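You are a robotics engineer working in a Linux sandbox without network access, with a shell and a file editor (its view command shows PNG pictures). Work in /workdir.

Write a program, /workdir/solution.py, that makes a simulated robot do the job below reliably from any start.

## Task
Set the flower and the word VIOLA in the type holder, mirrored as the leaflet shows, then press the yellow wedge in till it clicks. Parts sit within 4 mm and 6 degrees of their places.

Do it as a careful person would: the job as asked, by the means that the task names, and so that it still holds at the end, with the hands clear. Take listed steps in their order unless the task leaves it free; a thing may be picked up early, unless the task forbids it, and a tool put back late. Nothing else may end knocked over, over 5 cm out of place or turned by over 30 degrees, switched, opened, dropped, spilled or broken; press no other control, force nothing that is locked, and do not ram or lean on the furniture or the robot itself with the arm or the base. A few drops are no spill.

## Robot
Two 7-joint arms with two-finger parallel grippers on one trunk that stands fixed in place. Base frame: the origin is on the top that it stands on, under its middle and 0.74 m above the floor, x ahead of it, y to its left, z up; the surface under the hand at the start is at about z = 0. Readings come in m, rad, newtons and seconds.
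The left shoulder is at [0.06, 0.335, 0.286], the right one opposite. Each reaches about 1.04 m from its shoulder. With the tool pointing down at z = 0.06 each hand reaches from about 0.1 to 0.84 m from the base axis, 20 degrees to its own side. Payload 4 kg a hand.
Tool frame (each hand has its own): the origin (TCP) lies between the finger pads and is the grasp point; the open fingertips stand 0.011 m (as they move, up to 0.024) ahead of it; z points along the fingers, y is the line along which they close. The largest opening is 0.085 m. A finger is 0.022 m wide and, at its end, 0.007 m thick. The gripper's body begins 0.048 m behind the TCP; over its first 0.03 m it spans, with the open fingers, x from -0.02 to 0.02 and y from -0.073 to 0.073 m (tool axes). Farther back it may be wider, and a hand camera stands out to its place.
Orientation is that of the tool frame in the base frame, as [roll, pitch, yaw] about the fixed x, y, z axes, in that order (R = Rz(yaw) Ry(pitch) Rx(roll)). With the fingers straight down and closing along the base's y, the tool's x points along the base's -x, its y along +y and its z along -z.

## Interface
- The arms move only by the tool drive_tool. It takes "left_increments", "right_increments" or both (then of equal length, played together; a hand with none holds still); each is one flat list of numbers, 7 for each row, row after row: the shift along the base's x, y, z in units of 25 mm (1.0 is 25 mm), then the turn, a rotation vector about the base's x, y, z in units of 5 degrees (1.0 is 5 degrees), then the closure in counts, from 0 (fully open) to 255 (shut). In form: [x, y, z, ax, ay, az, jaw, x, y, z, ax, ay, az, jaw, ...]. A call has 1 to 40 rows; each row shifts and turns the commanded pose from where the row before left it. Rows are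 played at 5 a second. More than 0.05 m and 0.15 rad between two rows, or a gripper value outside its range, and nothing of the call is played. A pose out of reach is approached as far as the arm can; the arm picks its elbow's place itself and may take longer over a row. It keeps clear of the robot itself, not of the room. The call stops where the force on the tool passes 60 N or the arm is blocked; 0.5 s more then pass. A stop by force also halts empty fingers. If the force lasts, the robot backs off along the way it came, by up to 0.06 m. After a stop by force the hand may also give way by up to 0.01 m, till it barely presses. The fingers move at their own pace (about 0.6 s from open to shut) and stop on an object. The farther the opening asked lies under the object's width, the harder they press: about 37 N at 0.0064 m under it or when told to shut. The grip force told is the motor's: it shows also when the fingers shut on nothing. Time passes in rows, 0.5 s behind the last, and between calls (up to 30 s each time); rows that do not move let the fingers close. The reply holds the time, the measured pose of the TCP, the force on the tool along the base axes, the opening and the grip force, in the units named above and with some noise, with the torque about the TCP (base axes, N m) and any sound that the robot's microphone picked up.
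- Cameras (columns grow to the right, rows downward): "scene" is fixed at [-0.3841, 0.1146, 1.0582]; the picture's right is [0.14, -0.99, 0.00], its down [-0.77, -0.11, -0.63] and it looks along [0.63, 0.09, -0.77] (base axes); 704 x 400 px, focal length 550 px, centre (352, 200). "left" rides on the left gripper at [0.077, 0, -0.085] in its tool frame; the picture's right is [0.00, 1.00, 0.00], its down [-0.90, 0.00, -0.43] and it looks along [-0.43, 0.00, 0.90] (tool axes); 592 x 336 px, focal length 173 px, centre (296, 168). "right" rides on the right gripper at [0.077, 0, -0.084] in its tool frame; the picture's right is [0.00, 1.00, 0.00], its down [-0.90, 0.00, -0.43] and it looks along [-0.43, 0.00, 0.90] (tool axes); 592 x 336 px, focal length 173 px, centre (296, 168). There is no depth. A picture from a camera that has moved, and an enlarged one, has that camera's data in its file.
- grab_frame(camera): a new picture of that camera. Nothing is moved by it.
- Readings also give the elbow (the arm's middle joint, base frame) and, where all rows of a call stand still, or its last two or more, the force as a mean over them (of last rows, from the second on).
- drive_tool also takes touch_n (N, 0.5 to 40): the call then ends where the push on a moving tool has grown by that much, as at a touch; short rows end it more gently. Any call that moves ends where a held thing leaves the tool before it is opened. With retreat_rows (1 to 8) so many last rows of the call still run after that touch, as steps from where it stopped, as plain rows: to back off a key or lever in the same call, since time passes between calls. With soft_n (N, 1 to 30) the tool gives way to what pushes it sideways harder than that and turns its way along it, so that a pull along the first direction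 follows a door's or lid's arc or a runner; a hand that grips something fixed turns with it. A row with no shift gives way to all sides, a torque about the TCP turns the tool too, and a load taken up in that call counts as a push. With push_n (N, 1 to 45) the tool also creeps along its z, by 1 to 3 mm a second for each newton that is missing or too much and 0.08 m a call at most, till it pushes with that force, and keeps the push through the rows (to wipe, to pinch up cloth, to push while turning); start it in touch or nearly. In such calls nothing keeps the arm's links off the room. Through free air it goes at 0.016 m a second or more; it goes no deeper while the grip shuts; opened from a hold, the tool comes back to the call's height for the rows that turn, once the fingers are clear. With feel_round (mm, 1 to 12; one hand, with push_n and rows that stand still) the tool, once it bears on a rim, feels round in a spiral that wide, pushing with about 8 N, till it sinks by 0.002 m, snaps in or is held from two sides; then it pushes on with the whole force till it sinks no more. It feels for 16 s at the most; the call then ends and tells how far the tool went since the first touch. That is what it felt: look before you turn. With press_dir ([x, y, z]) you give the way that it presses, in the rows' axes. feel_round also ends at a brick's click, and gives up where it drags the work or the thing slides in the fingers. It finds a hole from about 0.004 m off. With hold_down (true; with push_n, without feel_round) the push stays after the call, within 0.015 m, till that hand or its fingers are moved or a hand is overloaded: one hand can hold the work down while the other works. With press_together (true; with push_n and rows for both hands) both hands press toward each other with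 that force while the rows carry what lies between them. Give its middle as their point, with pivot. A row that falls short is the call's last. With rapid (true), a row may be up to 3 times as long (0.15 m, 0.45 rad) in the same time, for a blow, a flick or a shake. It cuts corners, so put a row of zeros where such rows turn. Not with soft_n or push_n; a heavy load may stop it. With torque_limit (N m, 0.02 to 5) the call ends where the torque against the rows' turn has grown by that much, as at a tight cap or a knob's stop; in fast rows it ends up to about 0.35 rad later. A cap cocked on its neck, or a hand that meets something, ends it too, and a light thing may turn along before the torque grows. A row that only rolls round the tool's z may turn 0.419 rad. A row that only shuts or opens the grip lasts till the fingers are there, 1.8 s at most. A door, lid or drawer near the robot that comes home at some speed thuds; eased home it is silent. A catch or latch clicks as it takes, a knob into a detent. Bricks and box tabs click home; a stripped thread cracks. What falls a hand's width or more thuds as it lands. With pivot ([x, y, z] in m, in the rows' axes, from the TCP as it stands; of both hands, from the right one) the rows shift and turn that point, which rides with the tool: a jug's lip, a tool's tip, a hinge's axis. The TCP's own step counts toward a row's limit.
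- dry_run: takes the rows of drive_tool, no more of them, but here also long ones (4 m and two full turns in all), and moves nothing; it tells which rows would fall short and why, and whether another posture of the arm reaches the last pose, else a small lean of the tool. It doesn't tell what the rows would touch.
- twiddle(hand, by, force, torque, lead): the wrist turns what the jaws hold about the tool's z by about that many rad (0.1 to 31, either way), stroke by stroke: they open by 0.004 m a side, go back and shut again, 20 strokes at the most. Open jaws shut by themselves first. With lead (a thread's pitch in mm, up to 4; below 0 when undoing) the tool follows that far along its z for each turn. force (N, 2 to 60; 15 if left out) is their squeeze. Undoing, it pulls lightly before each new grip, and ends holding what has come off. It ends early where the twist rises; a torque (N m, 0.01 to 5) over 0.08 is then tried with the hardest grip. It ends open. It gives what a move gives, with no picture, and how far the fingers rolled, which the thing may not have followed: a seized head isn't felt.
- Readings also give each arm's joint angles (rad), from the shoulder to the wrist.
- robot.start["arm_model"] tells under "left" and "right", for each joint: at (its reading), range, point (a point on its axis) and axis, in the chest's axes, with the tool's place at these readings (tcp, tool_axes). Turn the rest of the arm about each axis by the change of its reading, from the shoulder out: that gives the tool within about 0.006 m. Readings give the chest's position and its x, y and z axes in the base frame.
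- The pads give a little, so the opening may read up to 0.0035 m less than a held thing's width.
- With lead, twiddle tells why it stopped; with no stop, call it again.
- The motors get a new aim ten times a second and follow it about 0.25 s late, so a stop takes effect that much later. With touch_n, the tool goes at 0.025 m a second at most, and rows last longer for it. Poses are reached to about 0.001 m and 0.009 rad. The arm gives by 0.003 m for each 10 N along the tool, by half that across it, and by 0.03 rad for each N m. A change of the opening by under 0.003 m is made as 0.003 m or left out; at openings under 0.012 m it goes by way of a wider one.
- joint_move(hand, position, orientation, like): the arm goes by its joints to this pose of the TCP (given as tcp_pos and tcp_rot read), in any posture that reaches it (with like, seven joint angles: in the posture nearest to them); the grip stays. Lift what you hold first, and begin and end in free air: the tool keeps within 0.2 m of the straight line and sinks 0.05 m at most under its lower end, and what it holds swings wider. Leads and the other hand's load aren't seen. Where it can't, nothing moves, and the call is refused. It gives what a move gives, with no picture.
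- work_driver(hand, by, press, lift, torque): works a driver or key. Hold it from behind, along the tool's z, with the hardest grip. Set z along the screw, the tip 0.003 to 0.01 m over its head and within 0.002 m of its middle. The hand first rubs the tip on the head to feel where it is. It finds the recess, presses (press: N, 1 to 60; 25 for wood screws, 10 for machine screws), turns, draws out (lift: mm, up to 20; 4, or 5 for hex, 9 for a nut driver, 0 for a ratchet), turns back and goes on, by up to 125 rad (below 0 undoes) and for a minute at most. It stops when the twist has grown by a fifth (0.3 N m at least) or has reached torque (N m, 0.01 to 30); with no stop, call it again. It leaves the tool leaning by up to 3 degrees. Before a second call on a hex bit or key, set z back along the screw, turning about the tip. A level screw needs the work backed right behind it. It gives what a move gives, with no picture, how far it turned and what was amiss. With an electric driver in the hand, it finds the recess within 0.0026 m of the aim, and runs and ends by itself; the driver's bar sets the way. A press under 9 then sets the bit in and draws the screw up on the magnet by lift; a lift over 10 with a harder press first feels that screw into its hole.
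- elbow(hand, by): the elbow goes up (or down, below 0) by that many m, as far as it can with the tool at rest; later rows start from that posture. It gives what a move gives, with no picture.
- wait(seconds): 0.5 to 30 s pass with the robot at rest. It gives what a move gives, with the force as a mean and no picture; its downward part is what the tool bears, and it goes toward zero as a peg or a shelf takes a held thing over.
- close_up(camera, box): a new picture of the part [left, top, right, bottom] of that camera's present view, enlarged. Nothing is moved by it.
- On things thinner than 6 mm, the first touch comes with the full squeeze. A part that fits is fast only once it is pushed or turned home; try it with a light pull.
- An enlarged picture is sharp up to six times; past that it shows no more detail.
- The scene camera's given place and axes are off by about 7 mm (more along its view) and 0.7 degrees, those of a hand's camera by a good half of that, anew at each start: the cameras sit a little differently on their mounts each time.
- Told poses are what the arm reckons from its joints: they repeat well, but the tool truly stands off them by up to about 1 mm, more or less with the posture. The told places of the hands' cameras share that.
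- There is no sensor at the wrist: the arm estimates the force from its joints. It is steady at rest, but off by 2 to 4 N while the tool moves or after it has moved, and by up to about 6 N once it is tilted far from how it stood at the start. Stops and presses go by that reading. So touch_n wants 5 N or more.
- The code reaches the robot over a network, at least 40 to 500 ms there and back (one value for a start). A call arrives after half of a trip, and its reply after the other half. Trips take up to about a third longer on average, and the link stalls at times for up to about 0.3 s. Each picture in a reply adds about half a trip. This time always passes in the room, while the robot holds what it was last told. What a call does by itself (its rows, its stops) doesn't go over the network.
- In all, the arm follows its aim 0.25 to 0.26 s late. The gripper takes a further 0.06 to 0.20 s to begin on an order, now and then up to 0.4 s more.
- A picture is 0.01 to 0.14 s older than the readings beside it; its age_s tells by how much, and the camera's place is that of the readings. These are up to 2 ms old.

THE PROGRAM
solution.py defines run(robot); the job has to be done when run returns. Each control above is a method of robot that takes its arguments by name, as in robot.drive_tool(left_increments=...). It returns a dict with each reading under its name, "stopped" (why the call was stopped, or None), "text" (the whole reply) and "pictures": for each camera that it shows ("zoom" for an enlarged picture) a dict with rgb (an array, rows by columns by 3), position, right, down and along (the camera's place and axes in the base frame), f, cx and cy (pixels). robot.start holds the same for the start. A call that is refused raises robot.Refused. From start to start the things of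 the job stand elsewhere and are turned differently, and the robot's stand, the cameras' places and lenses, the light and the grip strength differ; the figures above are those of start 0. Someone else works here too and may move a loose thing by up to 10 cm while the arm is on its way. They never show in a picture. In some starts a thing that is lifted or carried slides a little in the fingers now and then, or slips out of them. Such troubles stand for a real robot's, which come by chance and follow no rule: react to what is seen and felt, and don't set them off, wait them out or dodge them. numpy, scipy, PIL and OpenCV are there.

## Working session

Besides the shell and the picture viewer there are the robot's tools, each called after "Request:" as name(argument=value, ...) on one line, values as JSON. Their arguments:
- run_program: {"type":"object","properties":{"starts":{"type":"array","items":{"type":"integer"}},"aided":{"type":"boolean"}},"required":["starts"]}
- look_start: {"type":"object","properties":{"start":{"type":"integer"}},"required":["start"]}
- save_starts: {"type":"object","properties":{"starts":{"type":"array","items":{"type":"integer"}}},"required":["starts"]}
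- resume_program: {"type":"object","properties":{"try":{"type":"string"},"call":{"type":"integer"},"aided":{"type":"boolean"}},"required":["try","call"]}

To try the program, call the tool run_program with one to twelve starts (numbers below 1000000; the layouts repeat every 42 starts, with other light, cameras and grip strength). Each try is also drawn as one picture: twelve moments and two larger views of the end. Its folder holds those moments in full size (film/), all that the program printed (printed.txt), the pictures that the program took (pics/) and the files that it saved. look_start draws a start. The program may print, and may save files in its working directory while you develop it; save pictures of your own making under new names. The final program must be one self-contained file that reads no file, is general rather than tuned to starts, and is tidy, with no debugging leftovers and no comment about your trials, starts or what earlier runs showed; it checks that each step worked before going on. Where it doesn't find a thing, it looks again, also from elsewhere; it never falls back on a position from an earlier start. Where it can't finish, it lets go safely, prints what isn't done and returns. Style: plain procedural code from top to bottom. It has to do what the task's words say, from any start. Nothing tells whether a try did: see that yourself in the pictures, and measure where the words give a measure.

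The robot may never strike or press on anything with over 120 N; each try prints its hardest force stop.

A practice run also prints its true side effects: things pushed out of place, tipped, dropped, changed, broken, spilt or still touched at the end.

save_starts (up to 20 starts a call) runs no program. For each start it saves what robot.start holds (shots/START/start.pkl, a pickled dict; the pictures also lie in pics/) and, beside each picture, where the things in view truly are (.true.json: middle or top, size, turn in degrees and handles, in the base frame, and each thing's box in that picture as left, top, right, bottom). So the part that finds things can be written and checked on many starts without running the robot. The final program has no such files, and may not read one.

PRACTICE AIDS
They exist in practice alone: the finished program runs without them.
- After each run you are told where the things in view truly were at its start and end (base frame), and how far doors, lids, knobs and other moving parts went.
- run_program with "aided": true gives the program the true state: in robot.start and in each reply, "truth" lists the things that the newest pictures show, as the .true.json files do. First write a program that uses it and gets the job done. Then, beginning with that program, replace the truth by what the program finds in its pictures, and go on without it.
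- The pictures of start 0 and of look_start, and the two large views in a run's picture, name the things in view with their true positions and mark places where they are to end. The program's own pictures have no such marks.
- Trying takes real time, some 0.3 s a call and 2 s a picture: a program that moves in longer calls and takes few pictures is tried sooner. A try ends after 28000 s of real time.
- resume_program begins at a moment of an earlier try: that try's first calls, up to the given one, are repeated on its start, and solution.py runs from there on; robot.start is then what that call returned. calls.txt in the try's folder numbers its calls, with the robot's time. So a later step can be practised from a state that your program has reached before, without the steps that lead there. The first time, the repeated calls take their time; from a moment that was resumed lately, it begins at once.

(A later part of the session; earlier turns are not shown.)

Request:
run_program(starts=[0,1,4,7,9,10,11,12,24,25,28,29], aided=true)

```text
start 0: the program ran to its end; ended at 24 s after 26 calls; force stops 0; side effects: none; picture: runs/013_start0/film.png
truly, at the start (base frame, m): type holder middle [0.308, 0.234, 0.014], turned -132.0 degrees; flower block middle [0.416, 0.234, 0.013], turned 175.0 degrees; letter v block middle [0.363, 0.163, 0.013], turned 55.0 degrees; letter i block middle [0.286, 0.096, 0.013], turned -150.0 degrees; letter o block middle [0.461, 0.166, 0.013], turned 60.0 degrees; letter l block middle [0.185, 0.266, 0.013], turned 13.0 degrees; letter a block middle [0.21, 0.057, 0.013], turned -108.0 degrees; yellow wedge middle [0.374, 0.421, 0.008], turned -67.0 degrees; leaflet middle [0.567, 0.051, 0.133], turned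 -140.0 degrees; letter t block middle [0.437, 0.397, 0.013], turned -131.0 degrees; letter f block middle [0.14, 0.1, 0.013], turned -141.0 degrees
truly, at the end (base frame, m): type holder middle [0.308, 0.234, 0.014], turned -132.0 degrees; flower block middle [0.416, 0.234, 0.013], turned 175.0 degrees; letter v block middle [0.363, 0.163, 0.013], turned 55.0 degrees; letter i block middle [0.286, 0.096, 0.013], turned -150.0 degrees; letter o block middle [0.461, 0.166, 0.013], turned 60.0 degrees; letter l block middle [0.185, 0.266, 0.013], turned 13.0 degrees; letter a block middle [0.21, 0.057, 0.013], turned -108.0 degrees; yellow wedge middle [0.374, 0.421, 0.008], turned -67.0 degrees

start 1: the program ran to its end; ended at 36 s after 26 calls; force stops 0; side effects: none; picture: runs/013_start1/film.png
truly, at the start (base frame, m): type holder middle [0.293, 0.128, 0.014], turned 37.0 degrees; flower block middle [0.359, 0.335, 0.013], turned 13.0 degrees; letter v block middle [0.2, 0.324, 0.013], turned 129.0 degrees; letter i block middle [0.317, 0.368, 0.013], turned -40.0 degrees; letter o block middle [0.383, 0.252, 0.013], turned 35.0 degrees; letter l block middle [0.239, 0.232, 0.013], turned -123.0 degrees; letter a block middle [0.083, 0.142, 0.013], turned -68.0 degrees; yellow wedge middle [0.23, 0.403, 0.008], turned -9.0 degrees; leaflet middle [0.604, 0.063, 0.133], turned -129.0 degrees; letter t block middle [0.437, 0.398, 0.013], turned -131.0 degrees; letter f block middle [0.14, 0.1, 0.013], turned -141.0 degrees
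truly, at the end (base frame, m): type holder middle [0.293, 0.128, 0.014], turned 37.0 degrees; flower block middle [0.359, 0.335, 0.013], turned 13.0 degrees; letter v block middle [0.2, 0.324, 0.013], turned 129.0 degrees; letter i block middle [0.317, 0.368, 0.013], turned -40.0 degrees; letter o block middle [0.383, 0.252, 0.013], turned 35.0 degrees; letter l block middle [0.239, 0.232, 0.013], turned -123.0 degrees; letter a block middle [0.083, 0.142, 0.013], turned -68.0 degrees; yellow wedge middle [0.23, 0.403, 0.008], turned -9.0 degrees

start 4: the program ran to its end; ended at 27 s after 26 calls; force stops 0; side effects: none; picture: runs/013_start4/film.png
truly, at the start (base frame, m): type holder middle [0.19, 0.112, 0.014], turned -96.0 degrees; flower block middle [0.089, 0.121, 0.013], turned -172.0 degrees; letter v block middle [0.35, 0.345, 0.013], turned -35.0 degrees; letter i block middle [0.372, 0.182, 0.013], turned -156.0 degrees; letter o block middle [0.197, 0.272, 0.013], turned 76.0 degrees; letter l block middle [0.302, 0.158, 0.013], turned -27.0 degrees; letter a block middle [0.317, 0.252, 0.013], turned 160.0 degrees; yellow wedge middle [0.092, -0.019, 0.008], turned -1.0 degrees; leaflet middle [0.529, 0.087, 0.133], turned -94.0 degrees; letter f block middle [0.178, -0.08, 0.013], turned -96.0 degrees; letter t block middle [0.178, 0.34, 0.013], turned -86.0 degrees
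truly, at the end (base frame, m): type holder middle [0.19, 0.112, 0.014], turned -96.0 degrees; flower block middle [0.089, 0.121, 0.013], turned -172.0 degrees; letter v block middle [0.35, 0.345, 0.013], turned -35.0 degrees; letter i block middle [0.372, 0.182, 0.013], turned -156.0 degrees; letter o block middle [0.197, 0.272, 0.013], turned 76.0 degrees; letter l block middle [0.302, 0.158, 0.013], turned -27.0 degrees; letter a block middle [0.317, 0.252, 0.013], turned 160.0 degrees; yellow wedge middle [0.092, -0.019, 0.008], turned -1.0 degrees

start 7: the program ran to its end; ended at 28 s after 27 calls; force stops 0; side effects: none; picture: runs/013_start7/film.png
truly, at the start (base frame, m): type holder middle [0.223, 0.421, 0.014], turned 51.0 degrees; flower block middle [0.298, 0.248, 0.013], turned 69.0 degrees; letter v block middle [0.438, 0.08, 0.013], turned -115.0 degrees; letter i block middle [0.413, 0.22, 0.013], turned -165.0 degrees; letter o block middle [0.349, 0.126, 0.013], turned 6.0 degrees; letter l block middle [0.303, 0.321, 0.013], turned 86.0 degrees; letter a block middle [0.198, 0.122, 0.013], turned 11.0 degrees; yellow wedge middle [0.126, 0.177, 0.008], turned 147.0 degrees; leaflet middle [0.599, 0.02, 0.133], turned -131.0 degrees; letter t block middle [0.437, 0.397, 0.013], turned -131.0 degrees; letter f block middle [0.14, 0.1, 0.013], turned -141.0 degrees
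truly, at the end (base frame, m): type holder middle [0.223, 0.421, 0.014], turned 51.0 degrees; flower block middle [0.298, 0.248, 0.013], turned 69.0 degrees; letter v block middle [0.438, 0.08, 0.013], turned -115.0 degrees; letter i block middle [0.413, 0.22, 0.013], turned -165.0 degrees; letter o block middle [0.349, 0.126, 0.013], turned 6.0 degrees; letter l block middle [0.303, 0.321, 0.013], turned 86.0 degrees; letter a block middle [0.198, 0.122, 0.013], turned 11.0 degrees; yellow wedge middle [0.126, 0.177, 0.008], turned 147.0 degrees

start 9: the program ran to its end; ended at 35 s after 28 calls; force stops 0; side effects: none; picture: runs/013_start9/film.png
truly, at the start (base frame, m): type holder middle [0.184, -0.004, 0.014], turned -78.0 degrees; flower block middle [0.385, 0.264, 0.013], turned 57.0 degrees; letter v block middle [0.022, 0.091, 0.013], turned 117.0 degrees; letter i block middle [0.268, -0.159, 0.013], turned -36.0 degrees; letter o block middle [0.082, -0.043, 0.013], turned -65.0 degrees; letter l block middle [0.317, -0.173, 0.013], turned -84.0 degrees; letter a block middle [0.012, -0.121, 0.013], turned 179.0 degrees; yellow wedge middle [0.045, 0.177, 0.008], turned 152.0 degrees; leaflet middle [0.547, -0.023, 0.133], turned -92.0 degrees; letter f block middle [0.178, -0.18, 0.013], turned -96.0 degrees; letter t block middle [0.178, 0.24, 0.013], turned -86.0 degrees
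truly, at the end (base frame, m): type holder middle [0.184, -0.004, 0.014], turned -78.0 degrees; flower block middle [0.385, 0.264, 0.013], turned 57.0 degrees; letter v block middle [0.022, 0.091, 0.013], turned 117.0 degrees; letter i block middle [0.268, -0.159, 0.013], turned -36.0 degrees; letter o block middle [0.082, -0.043, 0.013], turned -65.0 degrees; letter l block middle [0.317, -0.173, 0.013], turned -84.0 degrees; letter a block middle [0.012, -0.121, 0.013], turned 179.0 degrees; yellow wedge middle [0.045, 0.177, 0.008], turned 152.0 degrees

start 10: the program ran to its end; ended at 27 s after 26 calls; force stops 0; side effects: none; picture: runs/013_start10/film.png
truly, at the start (base frame, m): type holder middle [0.088, 0.138, 0.014], turned -10.0 degrees; flower block middle [0.28, 0.266, 0.013], turned -37.0 degrees; letter v block middle [0.111, 0.241, 0.013], turned 21.0 degrees; letter i block middle [0.185, -0.143, 0.013], turned 152.0 degrees; letter o block middle [0.237, -0.035, 0.013], turned -134.0 degrees; letter l block middle [0.388, 0.227, 0.013], turned 149.0 degrees; letter a block middle [0.242, 0.05, 0.013], turned -146.0 degrees; yellow wedge middle [0.239, 0.185, 0.008], turned 13.0 degrees; leaflet middle [0.574, 0.071, 0.133], turned -79.0 degrees; letter f block middle [0.228, -0.13, 0.013], turned -96.0 degrees; letter t block middle [0.228, 0.29, 0.013], turned -86.0 degrees
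truly, at the end (base frame, m): type holder middle [0.088, 0.138, 0.014], turned -10.0 degrees; flower block middle [0.28, 0.266, 0.013], turned -37.0 degrees; letter v block middle [0.111, 0.241, 0.013], turned 21.0 degrees; letter i block middle [0.185, -0.143, 0.013], turned 152.0 degrees; letter o block middle [0.237, -0.035, 0.013], turned -134.0 degrees; letter l block middle [0.388, 0.227, 0.013], turned 149.0 degrees; letter a block middle [0.242, 0.05, 0.013], turned -146.0 degrees; yellow wedge middle [0.239, 0.185, 0.008], turned 13.0 degrees

start 11: the program ran to its end; ended at 30 s after 26 calls; force stops 0; side effects: none; picture: runs/013_start11/film.png
truly, at the start (base frame, m): type holder middle [0.188, 0.18, 0.014], turned -90.0 degrees; flower block middle [0.27, 0.185, 0.013], turned 126.0 degrees; letter v block middle [0.161, 0.443, 0.013], turned -169.0 degrees; letter i block middle [0.319, 0.217, 0.013], turned -116.0 degrees; letter o block middle [0.327, 0.15, 0.013], turned 158.0 degrees; letter l block middle [0.286, -0.025, 0.013], turned 77.0 degrees; letter a block middle [0.109, 0.025, 0.013], turned -159.0 degrees; yellow wedge middle [0.088, 0.147, 0.008], turned -152.0 degrees; leaflet middle [0.519, 0.062, 0.133], turned -79.0 degrees; letter f block middle [0.178, -0.03, 0.013], turned -96.0 degrees; letter t block middle [0.178, 0.39, 0.013], turned -86.0 degrees
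truly, at the end (base frame, m): type holder middle [0.188, 0.18, 0.014], turned -90.0 degrees; flower block middle [0.27, 0.185, 0.013], turned 126.0 degrees; letter v block middle [0.161, 0.443, 0.013], turned -169.0 degrees; letter i block middle [0.319, 0.217, 0.013], turned -116.0 degrees; letter o block middle [0.327, 0.15, 0.013], turned 158.0 degrees; letter l block middle [0.286, -0.025, 0.013], turned 77.0 degrees; letter a block middle [0.109, 0.025, 0.013], turned -159.0 degrees; yellow wedge middle [0.088, 0.147, 0.008], turned -152.0 degrees

start 12: the program ran to its end; ended at 26 s after 27 calls; force stops 0; side effects: none; picture: runs/013_start12/film.png
truly, at the start (base frame, m): type holder middle [0.207, 0.153, 0.014], turned -94.0 degrees; flower block middle [0.131, 0.147, 0.013], turned 30.0 degrees; letter v block middle [0.211, -0.007, 0.013], turned -1.0 degrees; letter i block middle [0.037, 0.148, 0.013], turned -95.0 degrees; letter o block middle [0.271, -0.028, 0.013], turned -164.0 degrees; letter l block middle [0.064, 0.227, 0.013], turned 90.0 degrees; letter a block middle [0.118, -0.038, 0.013], turned 25.0 degrees; yellow wedge middle [0.311, 0.094, 0.008], turned -106.0 degrees; leaflet middle [0.536, 0.114, 0.133], turned -73.0 degrees; letter t block middle [0.178, 0.34, 0.013], turned -86.0 degrees; letter f block middle [0.178, -0.08, 0.013], turned -96.0 degrees
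truly, at the end (base frame, m): type holder middle [0.207, 0.153, 0.014], turned -94.0 degrees; flower block middle [0.131, 0.147, 0.013], turned 30.0 degrees; letter v block middle [0.211, -0.007, 0.013], turned -1.0 degrees; letter i block middle [0.037, 0.148, 0.013], turned -95.0 degrees; letter o block middle [0.271, -0.028, 0.013], turned -164.0 degrees; letter l block middle [0.064, 0.227, 0.013], turned 90.0 degrees; letter a block middle [0.118, -0.038, 0.013], turned 25.0 degrees; yellow wedge middle [0.311, 0.094, 0.008], turned -106.0 degrees

start 24: the program ran to its end; ended at 24 s after 26 calls; force stops 0; side effects: none; picture: runs/013_start24/film.png
truly, at the start (base frame, m): type holder middle [0.314, 0.283, 0.014], turned -129.0 degrees; flower block middle [0.202, 0.348, 0.013], turned 67.0 degrees; letter v block middle [0.263, 0.438, 0.013], turned 123.0 degrees; letter i block middle [0.402, 0.205, 0.013], turned 53.0 degrees; letter o block middle [0.307, 0.14, 0.013], turned 154.0 degrees; letter l block middle [0.3, 0.399, 0.013], turned -93.0 degrees; letter a block middle [0.171, 0.166, 0.013], turned 67.0 degrees; yellow wedge middle [0.352, 0.192, 0.008], turned 136.0 degrees; leaflet middle [0.602, 0.003, 0.133], turned -142.0 degrees; letter t block middle [0.437, 0.397, 0.013], turned -131.0 degrees; letter f block middle [0.14, 0.1, 0.013], turned -141.0 degrees
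truly, at the end (base frame, m): type holder middle [0.314, 0.283, 0.014], turned -129.0 degrees; flower block middle [0.202, 0.348, 0.013], turned 67.0 degrees; letter v block middle [0.263, 0.438, 0.013], turned 123.0 degrees; letter i block middle [0.402, 0.205, 0.013], turned 53.0 degrees; letter o block middle [0.307, 0.14, 0.013], turned 154.0 degrees; letter l block middle [0.3, 0.399, 0.013], turned -93.0 degrees; letter a block middle [0.171, 0.166, 0.013], turned 67.0 degrees; yellow wedge middle [0.352, 0.192, 0.008], turned 136.0 degrees

start 25: the program ran to its end; ended at 25 s after 27 calls; force stops 0; side effects: none; picture: runs/013_start25/film.png
truly, at the start (base frame, m): type holder middle [0.179, 0.001, 0.014], turned 174.0 degrees; flower block middle [0.249, -0.215, 0.013], turned 72.0 degrees; letter v block middle [0.243, 0.121, 0.013], turned -26.0 degrees; letter i block middle [0.255, -0.086, 0.013], turned -130.0 degrees; letter o block middle [0.28, -0.147, 0.013], turned 118.0 degrees; letter l block middle [0.209, -0.116, 0.013], turned 167.0 degrees; letter a block middle [0.174, -0.216, 0.013], turned -164.0 degrees; yellow wedge middle [0.321, 0.15, 0.008], turned -34.0 degrees; leaflet middle [0.566, -0.133, 0.133], turned -81.0 degrees; letter t block middle [0.178, 0.14, 0.013], turned -86.0 degrees; letter f block middle [0.178, -0.28, 0.013], turned -96.0 degrees
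truly, at the end (base frame, m): type holder middle [0.179, 0.001, 0.014], turned 174.0 degrees; flower block middle [0.249, -0.215, 0.013], turned 72.0 degrees; letter v block middle [0.243, 0.121, 0.013], turned -26.0 degrees; letter i block middle [0.255, -0.086, 0.013], turned -130.0 degrees; letter o block middle [0.28, -0.147, 0.013], turned 118.0 degrees; letter l block middle [0.209, -0.116, 0.013], turned 167.0 degrees; letter a block middle [0.174, -0.216, 0.013], turned -164.0 degrees; yellow wedge middle [0.321, 0.15, 0.008], turned -34.0 degrees

start 28: the program ran to its end; ended at 33 s after 25 calls; force stops 0; side effects: none; picture: runs/013_start28/film.png
truly, at the start (base frame, m): type holder middle [0.203, 0.154, 0.014], turned -98.0 degrees; flower block middle [0.309, 0.194, 0.013], turned -147.0 degrees; letter v block middle [0.314, 0.139, 0.013], turned 125.0 degrees; letter i block middle [0.234, -0.075, 0.013], turned -177.0 degrees; letter o block middle [0.181, 0.438, 0.013], turned 81.0 degrees; letter l block middle [0.117, 0.157, 0.013], turned 85.0 degrees; letter a block middle [0.085, 0.029, 0.013], turned -76.0 degrees; yellow wedge middle [0.068, 0.139, 0.008], turned -84.0 degrees; leaflet middle [0.505, 0.252, 0.133], turned -92.0 degrees; letter f block middle [0.178, -0.03, 0.013], turned -96.0 degrees
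truly, at the end (base frame, m): type holder middle [0.203, 0.154, 0.014], turned -98.0 degrees; flower block middle [0.309, 0.194, 0.013], turned -147.0 degrees; letter v block middle [0.314, 0.139, 0.013], turned 125.0 degrees; letter i block middle [0.234, -0.075, 0.013], turned -177.0 degrees; letter o block middle [0.181, 0.438, 0.013], turned 81.0 degrees; letter l block middle [0.117, 0.157, 0.013], turned 85.0 degrees; letter a block middle [0.085, 0.029, 0.013], turned -76.0 degrees; yellow wedge middle [0.068, 0.139, 0.008], turned -84.0 degrees

start 29: the program ran to its end; ended at 40 s after 27 calls; force stops 0; side effects: none; picture: runs/013_start29/film.png
truly, at the start (base frame, m): type holder middle [0.275, 0.501, 0.014], turned -24.0 degrees; flower block middle [0.28, 0.202, 0.013], turned -122.0 degrees; letter v block middle [0.248, 0.095, 0.013], turned -92.0 degrees; letter i block middle [0.161, 0.022, 0.013], turned 72.0 degrees; letter o block middle [0.176, 0.155, 0.013], turned -151.0 degrees; letter l block middle [0.423, 0.191, 0.013], turned -68.0 degrees; letter a block middle [0.09, 0.084, 0.013], turned 11.0 degrees; yellow wedge middle [0.293, 0.384, 0.008], turned -76.0 degrees; leaflet middle [0.584, 0.052, 0.133], turned -89.0 degrees; letter f block middle [0.178, -0.03, 0.013], turned -96.0 degrees; letter t block middle [0.178, 0.39, 0.013], turned -86.0 degrees
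truly, at the end (base frame, m): type holder middle [0.275, 0.501, 0.014], turned -24.0 degrees; flower block middle [0.28, 0.202, 0.013], turned -122.0 degrees; letter v block middle [0.248, 0.095, 0.013], turned -92.0 degrees; letter i block middle [0.161, 0.022, 0.013], turned 72.0 degrees; letter o block middle [0.176, 0.155, 0.013], turned -151.0 degrees; letter l block middle [0.423, 0.191, 0.013], turned -68.0 degrees; letter a block middle [0.09, 0.084, 0.013], turned 11.0 degrees; yellow wedge middle [0.293, 0.384, 0.008], turned -76.0 degrees
```

```bash
cd /workdir && ls src runs | head -120 && cat src/a_head.py
```

```text
runs:
002_start1
004_start2
005_start2
006_start2
007_start12
007_start17
007_start19
008_start103
008_start145
008_start19
008_start61
009_start19
010_start0
010_start19
011_start31
012_start31
013_start0
013_start1
013_start10
013_start11
013_start12
013_start24
013_start25
013_start28
013_start29
013_start4
013_start7
013_start9

src:
a_head.py
b_arm.py
c_cam.py
x_survey.py
z_dev.py
"""Sets the flower and the word VIOLA in the type holder, mirrored, and locks the line with the wedge.

The hand cameras are calibrated on their own finger pads and survey the table. Then one part after
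the other is taken, measured in the hand, lowered into the channel and slid up to its neighbour.
A part that cannot go there in one move (it lies on its side, as the wedge does, or no grip suits
both places) is first set down on a free spot of the table and taken again.

Poses are 4 x 4 matrices and lengths are in metres. The holder's x points to its white dot and its
y to the top of the letters. A part's frame lies in the middle of its body and, once the part is
set, has the holder's axes.
"""
from itertools import product
from types import SimpleNamespace

import cv2
import numpy as np
from scipy import ndimage
from scipy.spatial.transform import Rotation

MM, DEG = 0.001, np.pi / 180
UP = np.array([0.0, 0.0, 1.0])

# The parts: the line from the white dot on, the sizes (with the spare letters), the raised faces.
LINE = ('flower', 'V', 'I', 'O', 'L', 'A', 'wedge')
WIDTHS = {'flower': 22, 'V': 21, 'I': 12, 'O': 23, 'L': 17, 'A': 21.5, 'T': 19, 'F': 16}
HALF = {name: np.array([width / 2, 14, 12]) * MM for name, width in WIDTHS.items()}
HALF['wedge'] = np.array([8, 14, 15]) * MM
RELIEF, STROKE = 3 * MM, 3.5 * MM
FACES = {
    'flower': [[(5.6 * np.sin(a) + 1.2 * np.sin(b), 5.6 * np.cos(a) + 1.2 * np.cos(b))
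                for b in np.arange(5) * 90 * DEG] + [(0, 0)] for a in np.arange(5) * 72 * DEG],
    'V': [[(-6.3, 9), (0, -9.2), (6.3, 9)]],
    'I': [[(0, -9), (0, 9)]],
    'O': [[(7.7 * np.cos(a), 8.65 * np.sin(a)) for a in np.arange(17) * 22.5 * DEG]],
    'L': [[(4.7, 9), (4.7, -8.6), (-5, -8.6)]],
    'A': [[(-6.5, -9), (0, 9.2), (6.5, -9)], [(-4, -4.1), (4, -4.1)]],
    'T': [[(-6, 8.6), (6, 8.6)], [(0, 8.6), (0, -9)]],
    'F': [[(4.2, -9), (4.2, 8.6), (-4.6, 8.6)], [(4.2, 0), (-2.3, 0)]],
    'wedge': [],
}

# The holder: the channel's floor, the top of its walls, the face of its brass stop.
FLOOR, RIM, STOP = 16 * MM, 27 * MM, 67 * MM

# The robot. Balls (x, y, z, radius in the tool frame) wrap the gripper; a finger's y counts from its pad.
HANDS = ('left', 'right')
OPEN, TIP, PAD = 85.1 * MM, 23.5 * MM, 11 * MM
FINGER_BALLS = np.array([(x, y, z, r) for x in (-7, 0, 7) for y, z, r in ((3.5, 19, 5), (5, 11, 6), (6, 2, 7))]
                        + [(0, 6, -10, 13), (0, 13, -24, 17), (0, 22, -48, 21), (0, 30, -73, 22)]) * MM
BODY_BALLS = np.array([(0, 0, -72, 32), (81, 0, -99, 20), (55, 0, -115, 12), (-40, 0, -100, 26), (56, 22, -150, 26),
                       (56, -22, -150, 26)] + [(0, 0, z, 42) for z in (-115, -150, -190, -230, -270)]) * MM
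PARK = np.array([0, -0.3, 0, 1.2, 0, 1.7, 0])
LOOKOUTS = np.array([[0, -0.1, 0, 1.35, 0, 1.9, 0], [0.7, -0.1, 0, 1.7, 0, 1.7, 0], [-0.5, -0.2, 0, 1.7, 0, 1.8, 0],
                     [0.5, 0.1, 0, 1.6, 0, 2.0, 1.5], [0.3, -0.2, 0, 1.9, 0, 1.6, -1.5]])
MOUNT = np.array([[0, -0.9026, -0.4305, 0.077], [1, 0, 0, 0], [0, -0.4305, 0.9026, -0.085], [0, 0, 0, 1]])

# The map of the room, and the heights of what stands in it.
CELL, CORNER, CELLS = 0.01, np.array([-1.0, -1.5]), (240, 300)
LOW_THINGS, TALL_THINGS = 0.047, 0.28

JOB = SimpleNamespace()


class Trouble(Exception):
    """The job cannot go on."""


# ---------------------------------------------------------------- geometry

def about(axis, angle):
    """Rotation matrices about the x, y or z axis (0, 1, 2), for one angle or an array of them."""
    cos, sin = np.cos(angle), np.sin(angle)
    matrix = np.zeros(np.shape(angle) + (3, 3))
    i, j = (axis + 1) % 3, (axis + 2) % 3
    matrix[..., axis, axis], matrix[..., i, i], matrix[..., j, j] = 1, cos, cos
    matrix[..., i, j], matrix[..., j, i] = -sin, sin
    return matrix


def pose_of(rotation=np.eye(3), position=(0, 0, 0)):
    pose = np.zeros(np.broadcast_shapes(np.shape(rotation)[:-2], np.shape(position)[:-1]) + (4, 4))
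    pose[..., :3, :3], pose[..., :3, 3], pose[..., 3, 3] = rotation, position, 1
    return pose


def twist(offset):
    """The pose of a shift and a rotation vector, given as six numbers."""
    return pose_of(Rotation.from_rotvec(offset[3:]).as_matrix(), offset[:3])


def shifted(pose, shift):
    return pose_of(pose[:3, :3], pose[:3, 3] + shift)


def apply(pose, points):
    return points @ pose[..., :3, :3].swapaxes(-1, -2) + pose[..., None, :3, 3]


def between(first, second):
    """The second pose as seen from the first."""
    return np.linalg.inv(first) @ second


def apart(first, second):
    """The distance and the angle between two poses."""
    change = between(first, second)
    return np.linalg.norm(change[:3, 3]), Rotation.from_matrix(change[:3, :3]).magnitude()


def grid(*axes):
    return np.stack(np.meshgrid(*axes, indexing='ij'), -1)


def solid(pose, half, rounding=0.0):
    """A box with rounded edges; with a half size of zero across, it is a rod or a ball."""
    return np.linalg.inv(pose), np.array(half, float), rounding


def gaps_to(solids, points):
    """The distance from each point to the nearest of the solids."""
    nearest = np.full(points.shape[:-1], np.inf)
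    for inverse, half, rounding in solids:
        outside = np.maximum(np.abs(apply(inverse, points)) - half, 0)
        nearest = np.minimum(nearest, np.linalg.norm(outside, axis=-1) - rounding)
    return nearest
```

```bash
cd /workdir && cat src/b_arm.py
```

```text
# ---------------------------------------------------------------- the arms

def read_arm(model, chest):
    """An arm's joints as they lie when it points straight up, their senses and their ranges."""
    points, axes = np.vstack([model['point'], model['tcp']]), np.array(model['axis'], float)
    for i in range(7):
        back = Rotation.from_rotvec(-axes[i] * model['at'][i]).as_matrix()
        points[i + 1:] = (points[i + 1:] - points[i]) @ back.T + points[i]
        axes[i + 1:] = axes[i + 1:] @ back.T
    return SimpleNamespace(points=points + chest, sense=np.sign(axes.sum(1)), range=np.array(model['range']))


def link_frames(hand, joints):
    """For each posture, the frames of the seven joints and of the tool."""
    arm = JOB.arms[hand]
    angles = np.atleast_2d(joints) * arm.sense
    rotation, position, frames = np.eye(3), arm.points[0], []
    for i in range(7):
        rotation = rotation @ about(1 if i % 2 else 2, angles[:, i])
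        frames.append(pose_of(rotation, position))
        position = position + rotation @ (arm.points[i + 1] - arm.points[i])
    return np.stack(frames + [pose_of(rotation @ about(2, np.pi), position)], 1)


def settle(hand, joints, goal):
    """Bend each posture as little as is needed to put the tool at the goal; also tells which got there."""
    for _ in range(3):
        frames = link_frames(hand, joints)
        axes = np.stack([frames[:, i, :3, 1 if i % 2 else 2] for i in range(7)], 1) * JOB.arms[hand].sense[:, None]
        slopes = np.concatenate([np.cross(axes, frames[:, 7:, :3, 3] - frames[:, :7, :3, 3]), 0.3 * axes], 2)
        turn = 0.5 * np.cross(frames[:, 7, :3, :3], goal[:3, :3], axis=-2).sum(-1)
        miss = np.concatenate([goal[:3, 3] - frames[:, 7, :3, 3], 0.3 * turn], 1)
        square = slopes.transpose(0, 2, 1) @ slopes + 1e-4 * np.eye(6)
        joints = joints + (slopes @ np.linalg.solve(square, miss[..., None]))[..., 0]
    return joints, np.linalg.norm(miss, axis=1) < 3 * MM


def joint_room(hand, joints):
    """How far each posture is from the nearest end of a joint."""
    ends = JOB.arms[hand].range
    return np.minimum(joints - ends[:, 0], ends[:, 1] - joints).min(1)


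def ball_joint_angles(rotation, side):
    """The turns about z, y and z that make up each rotation, with the middle one to the given side."""
    return np.column_stack([np.arctan2(side * rotation[:, 1, 2], side * rotation[:, 0, 2]),
                            side * np.arccos(np.clip(rotation[:, 2, 2], -1, 1)),
                            np.arctan2(side * rotation[:, 2, 1], -side * rotation[:, 2, 0])])


def postures(hand, goal):
    """The postures that put the tool at the goal, with the elbow swung round in steps."""
    arm = JOB.arms[hand]
    upper, fore, last = np.diff(arm.points[1::2, 2])
    span = goal[:3, 3] - last * goal[:3, 2] - [*arm.points[0, :2], arm.points[1, 2]]
    reach = np.linalg.norm(span)
    if not upper - fore < reach < upper + fore - 0.01:
        return np.zeros((0, 7))
    bend = np.arccos((reach ** 2 - upper ** 2 - fore ** 2) / (2 * upper * fore))
    lift = np.arctan2(fore * np.sin(bend), upper + fore * np.cos(bend))
    shoulder = (about(2, np.arctan2(span[1], span[0])) @ about(1, np.arccos(span[2] / reach))
                @ about(2, np.arange(-84, 85, 12) * DEG) @ about(1, -lift))
    wrist = (shoulder @ about(1, bend)).transpose(0, 2, 1) @ goal[:3, :3] @ about(2, np.pi)
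    joints = np.vstack([np.column_stack([ball_joint_angles(shoulder, a), np.full(len(shoulder), bend),
                                         ball_joint_angles(wrist, b)]) for a, b in product((1, -1), (1, -1))])
    joints, there = settle(hand, joints * arm.sense, goal)
    return joints[there & (joint_room(hand, joints) > 0.04)]


def tool_balls(gap):
    fingers = FINGER_BALLS + [0, gap / 2, 0, 0]
    return np.vstack([fingers, fingers * [1, -1, 1, 1], BODY_BALLS])


def rod(start, end, radius):
    along = np.subtract(end, start)
    rotation = Rotation.align_vectors([along], [UP])[0].as_matrix()
    return solid(pose_of(rotation, start + along / 2), (0, 0, np.linalg.norm(along) / 2), radius)


def robot_solids(hand):
    """What this arm has to keep clear of: the mast, both arm bases and the other arm as it stands."""
    solids = [rod((0, 0, 0), (0, 0, 0.05), 0.047), solid(pose_of(position=(-0.02, 0, 0.097)), (0.09, 0.026, 0.009)),
              rod((-0.005, 0, 0.1), (-0.2, 0, 1), 0.02)]
    for arm in JOB.arms.values():
        shoulder = np.array([*arm.points[0, :2], arm.points[1, 2]])
        solids += [rod(shoulder * [1, 1, 0], shoulder, 0.048), solid(pose_of(position=shoulder), (0, 0, 0), 0.07)]
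    other = other_hand(hand)
    corners = link_frames(other, joints_of(other))[0, 1::2, :3, 3]
    return solids + [rod(*corners[i:i + 2], radius) for i, radius in enumerate((0.07, 0.07, 0.1))]


def on_map(layer, points):
    cells = np.clip(((points[..., :2] - CORNER) / CELL).astype(int), 0, np.array(CELLS) - 1)
    return layer[cells[..., 0], cells[..., 1]]


def clearance(hand, joints, gap, floor):
    """For each posture, the room left round the arm beyond the safety margins; below 0 it is not safe."""
    frames, balls = link_frames(hand, joints), tool_balls(gap)
    shoulder, elbow, wrist = (frames[:, i, None, :3, 3] for i in (1, 3, 5))
    steps = np.linspace(0.25, 1, 4)[:, None]
    tool = apply(frames[:, 7], balls[:, :3])
    centres = np.concatenate([shoulder + (elbow - shoulder) * steps[1:], elbow + (wrist - elbow) * steps, tool], 1)
    radii = np.concatenate([[0.065, 0.07, 0.09, 0.07, 0.06, 0.055, 0.06], balls[:, 3]])
    heights = centres[..., 2] - radii
    upper_arm = [solid(frames[:, 2], (0, 0, 0.21), 0.05)]
    return np.min([(gaps_to(JOB.body[hand], centres) - radii).min(1) - 0.006,
                   (gaps_to(upper_arm, tool) - balls[:, 3]).min(1) - 0.006,
                   (on_map(JOB.to_wall, centres) - radii).min(1) - 0.01,
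                   np.maximum(on_map(JOB.to_tall, centres) - radii, heights - TALL_THINGS).min(1) - 0.005,
                   np.where(heights.min(1) > floor, 1, -1)], 0)


def way_is_free(hand, start, end):
    count = int(np.abs(end - start).max() / 0.04) + 2
    room = clearance(hand, np.linspace(start, end, count), gap_of(hand), LOW_THINGS)
    return room.min() >= min(room[0], room[-1], 0) - 3 * MM


def route(hand, goal):
    """Postures to pass through on the way to a goal posture, or None."""
    start, random = joints_of(hand), np.random.default_rng(0)
    if way_is_free(hand, start, goal):
        return [goal]
    middle = (start + goal) / 2
    vias = middle + random.uniform(0, 0.9, (600, 1)) * (PARK - middle + random.normal(0, 0.7, (600, 7)))
    vias = vias[(joint_room(hand, vias) > 0.1) & (clearance(hand, vias, gap_of(hand), LOW_THINGS) > 0.02)]
    vias = vias[np.argsort(np.linalg.norm(vias - start, axis=1) + np.linalg.norm(vias - goal, axis=1))]
    firsts, lasts = [], []
    for via in vias:
        from_start, to_goal = way_is_free(hand, start, via), way_is_free(hand, via, goal)
        if from_start and to_goal:
            return [via, goal]
        firsts, lasts = firsts + [via] * int(from_start), lasts + [via] * int(to_goal)
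    pairs = product(firsts[:15], lasts[:15])
    return next(([first, last, goal] for first, last in pairs if way_is_free(hand, first, last)), None)


# ---------------------------------------------------------------- moving

def other_hand(hand):
    return HANDS[1 - HANDS.index(hand)]


def joints_of(hand):
    return np.array(JOB.reading[hand + '_joint angles'])


def gap_of(hand):
    return JOB.reading[hand + '_finger_gap']


def tool_pose(hand):
    return pose_of(Rotation.from_euler('xyz', JOB.reading[hand + '_tcp_rot']).as_matrix(), JOB.reading[hand + '_tcp_pos'])


def take_reading(reply):
    JOB.reading = reply
    JOB.body = {hand: robot_solids(hand) for hand in HANDS}


def rows_to(hand, goal, step):
    """The rows of drive_tool for a straight move to the goal."""
    now = tool_pose(hand)
    shift, turn = goal[:3, 3] - now[:3, 3], Rotation.from_matrix(goal[:3, :3] @ now[:3, :3].T).as_rotvec()
    count = int(max(min(np.linalg.norm(shift) / step, 35), np.linalg.norm(turn) / 0.1)) + 1
    return np.r_[shift / count / 0.025, turn / count / (5 * DEG), JOB.closure[hand]].tolist() * count


def drive(hand, goal, step=0.02, **options):
    """Move the tool straight to the goal; tells how far from it the tool stopped."""
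    take_reading(JOB.robot.drive_tool(**{hand + '_increments': rows_to(hand, goal, step)}, **options))
    return apart(tool_pose(hand), goal)[0]


def in_reach(hand, goal):
    return 'fall short' not in JOB.robot.dry_run(**{hand + '_increments': rows_to(hand, goal, 0.02)})['text']


def set_jaws(hand, gap):
    closure = round(255 * (1 - gap / OPEN))
    if closure != JOB.closure[hand]:
        JOB.closure[hand] = closure
        take_reading(JOB.robot.drive_tool(**{hand + '_increments': [0, 0, 0, 0, 0, 0, closure]}))


def travel(hand, goal):
    """Take the arm to a goal posture, in hops short enough to stay on the checked way."""
    if np.abs(joints_of(hand) - goal).max() < 0.03:
        return True
    way = route(hand, goal)
    for via in way or []:
        start = joints_of(hand)
        hops = int(np.abs(via - start)[:6].max() / 1.0) + 1
        for joints in np.linspace(start, via, hops + 1)[1:]:
            pose = link_frames(hand, joints)[0, 7]
            try:
                take_reading(JOB.robot.joint_move(hand=hand, position=pose[:3, 3].tolist(), like=joints.tolist(),
                                                  orientation=Rotation.from_matrix(pose[:3, :3]).as_euler('xyz').tolist()))
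            except JOB.robot.Refused:
                return False
            if apart(tool_pose(hand), pose)[0] > 0.01:
                return False
    return way is not None


def rise(hand, height):
    """Lift the tool straight up until it is at least so high."""
    now = tool_pose(hand)
    if now[2, 3] < height - 2 * MM:
        drive(hand, shifted(now, (height - now[2, 3]) * UP), 0.03)


def park(hand):
    rise(hand, 0.09)
    return np.abs(joints_of(hand) - PARK).max() < 0.25 or travel(hand, PARK)
```

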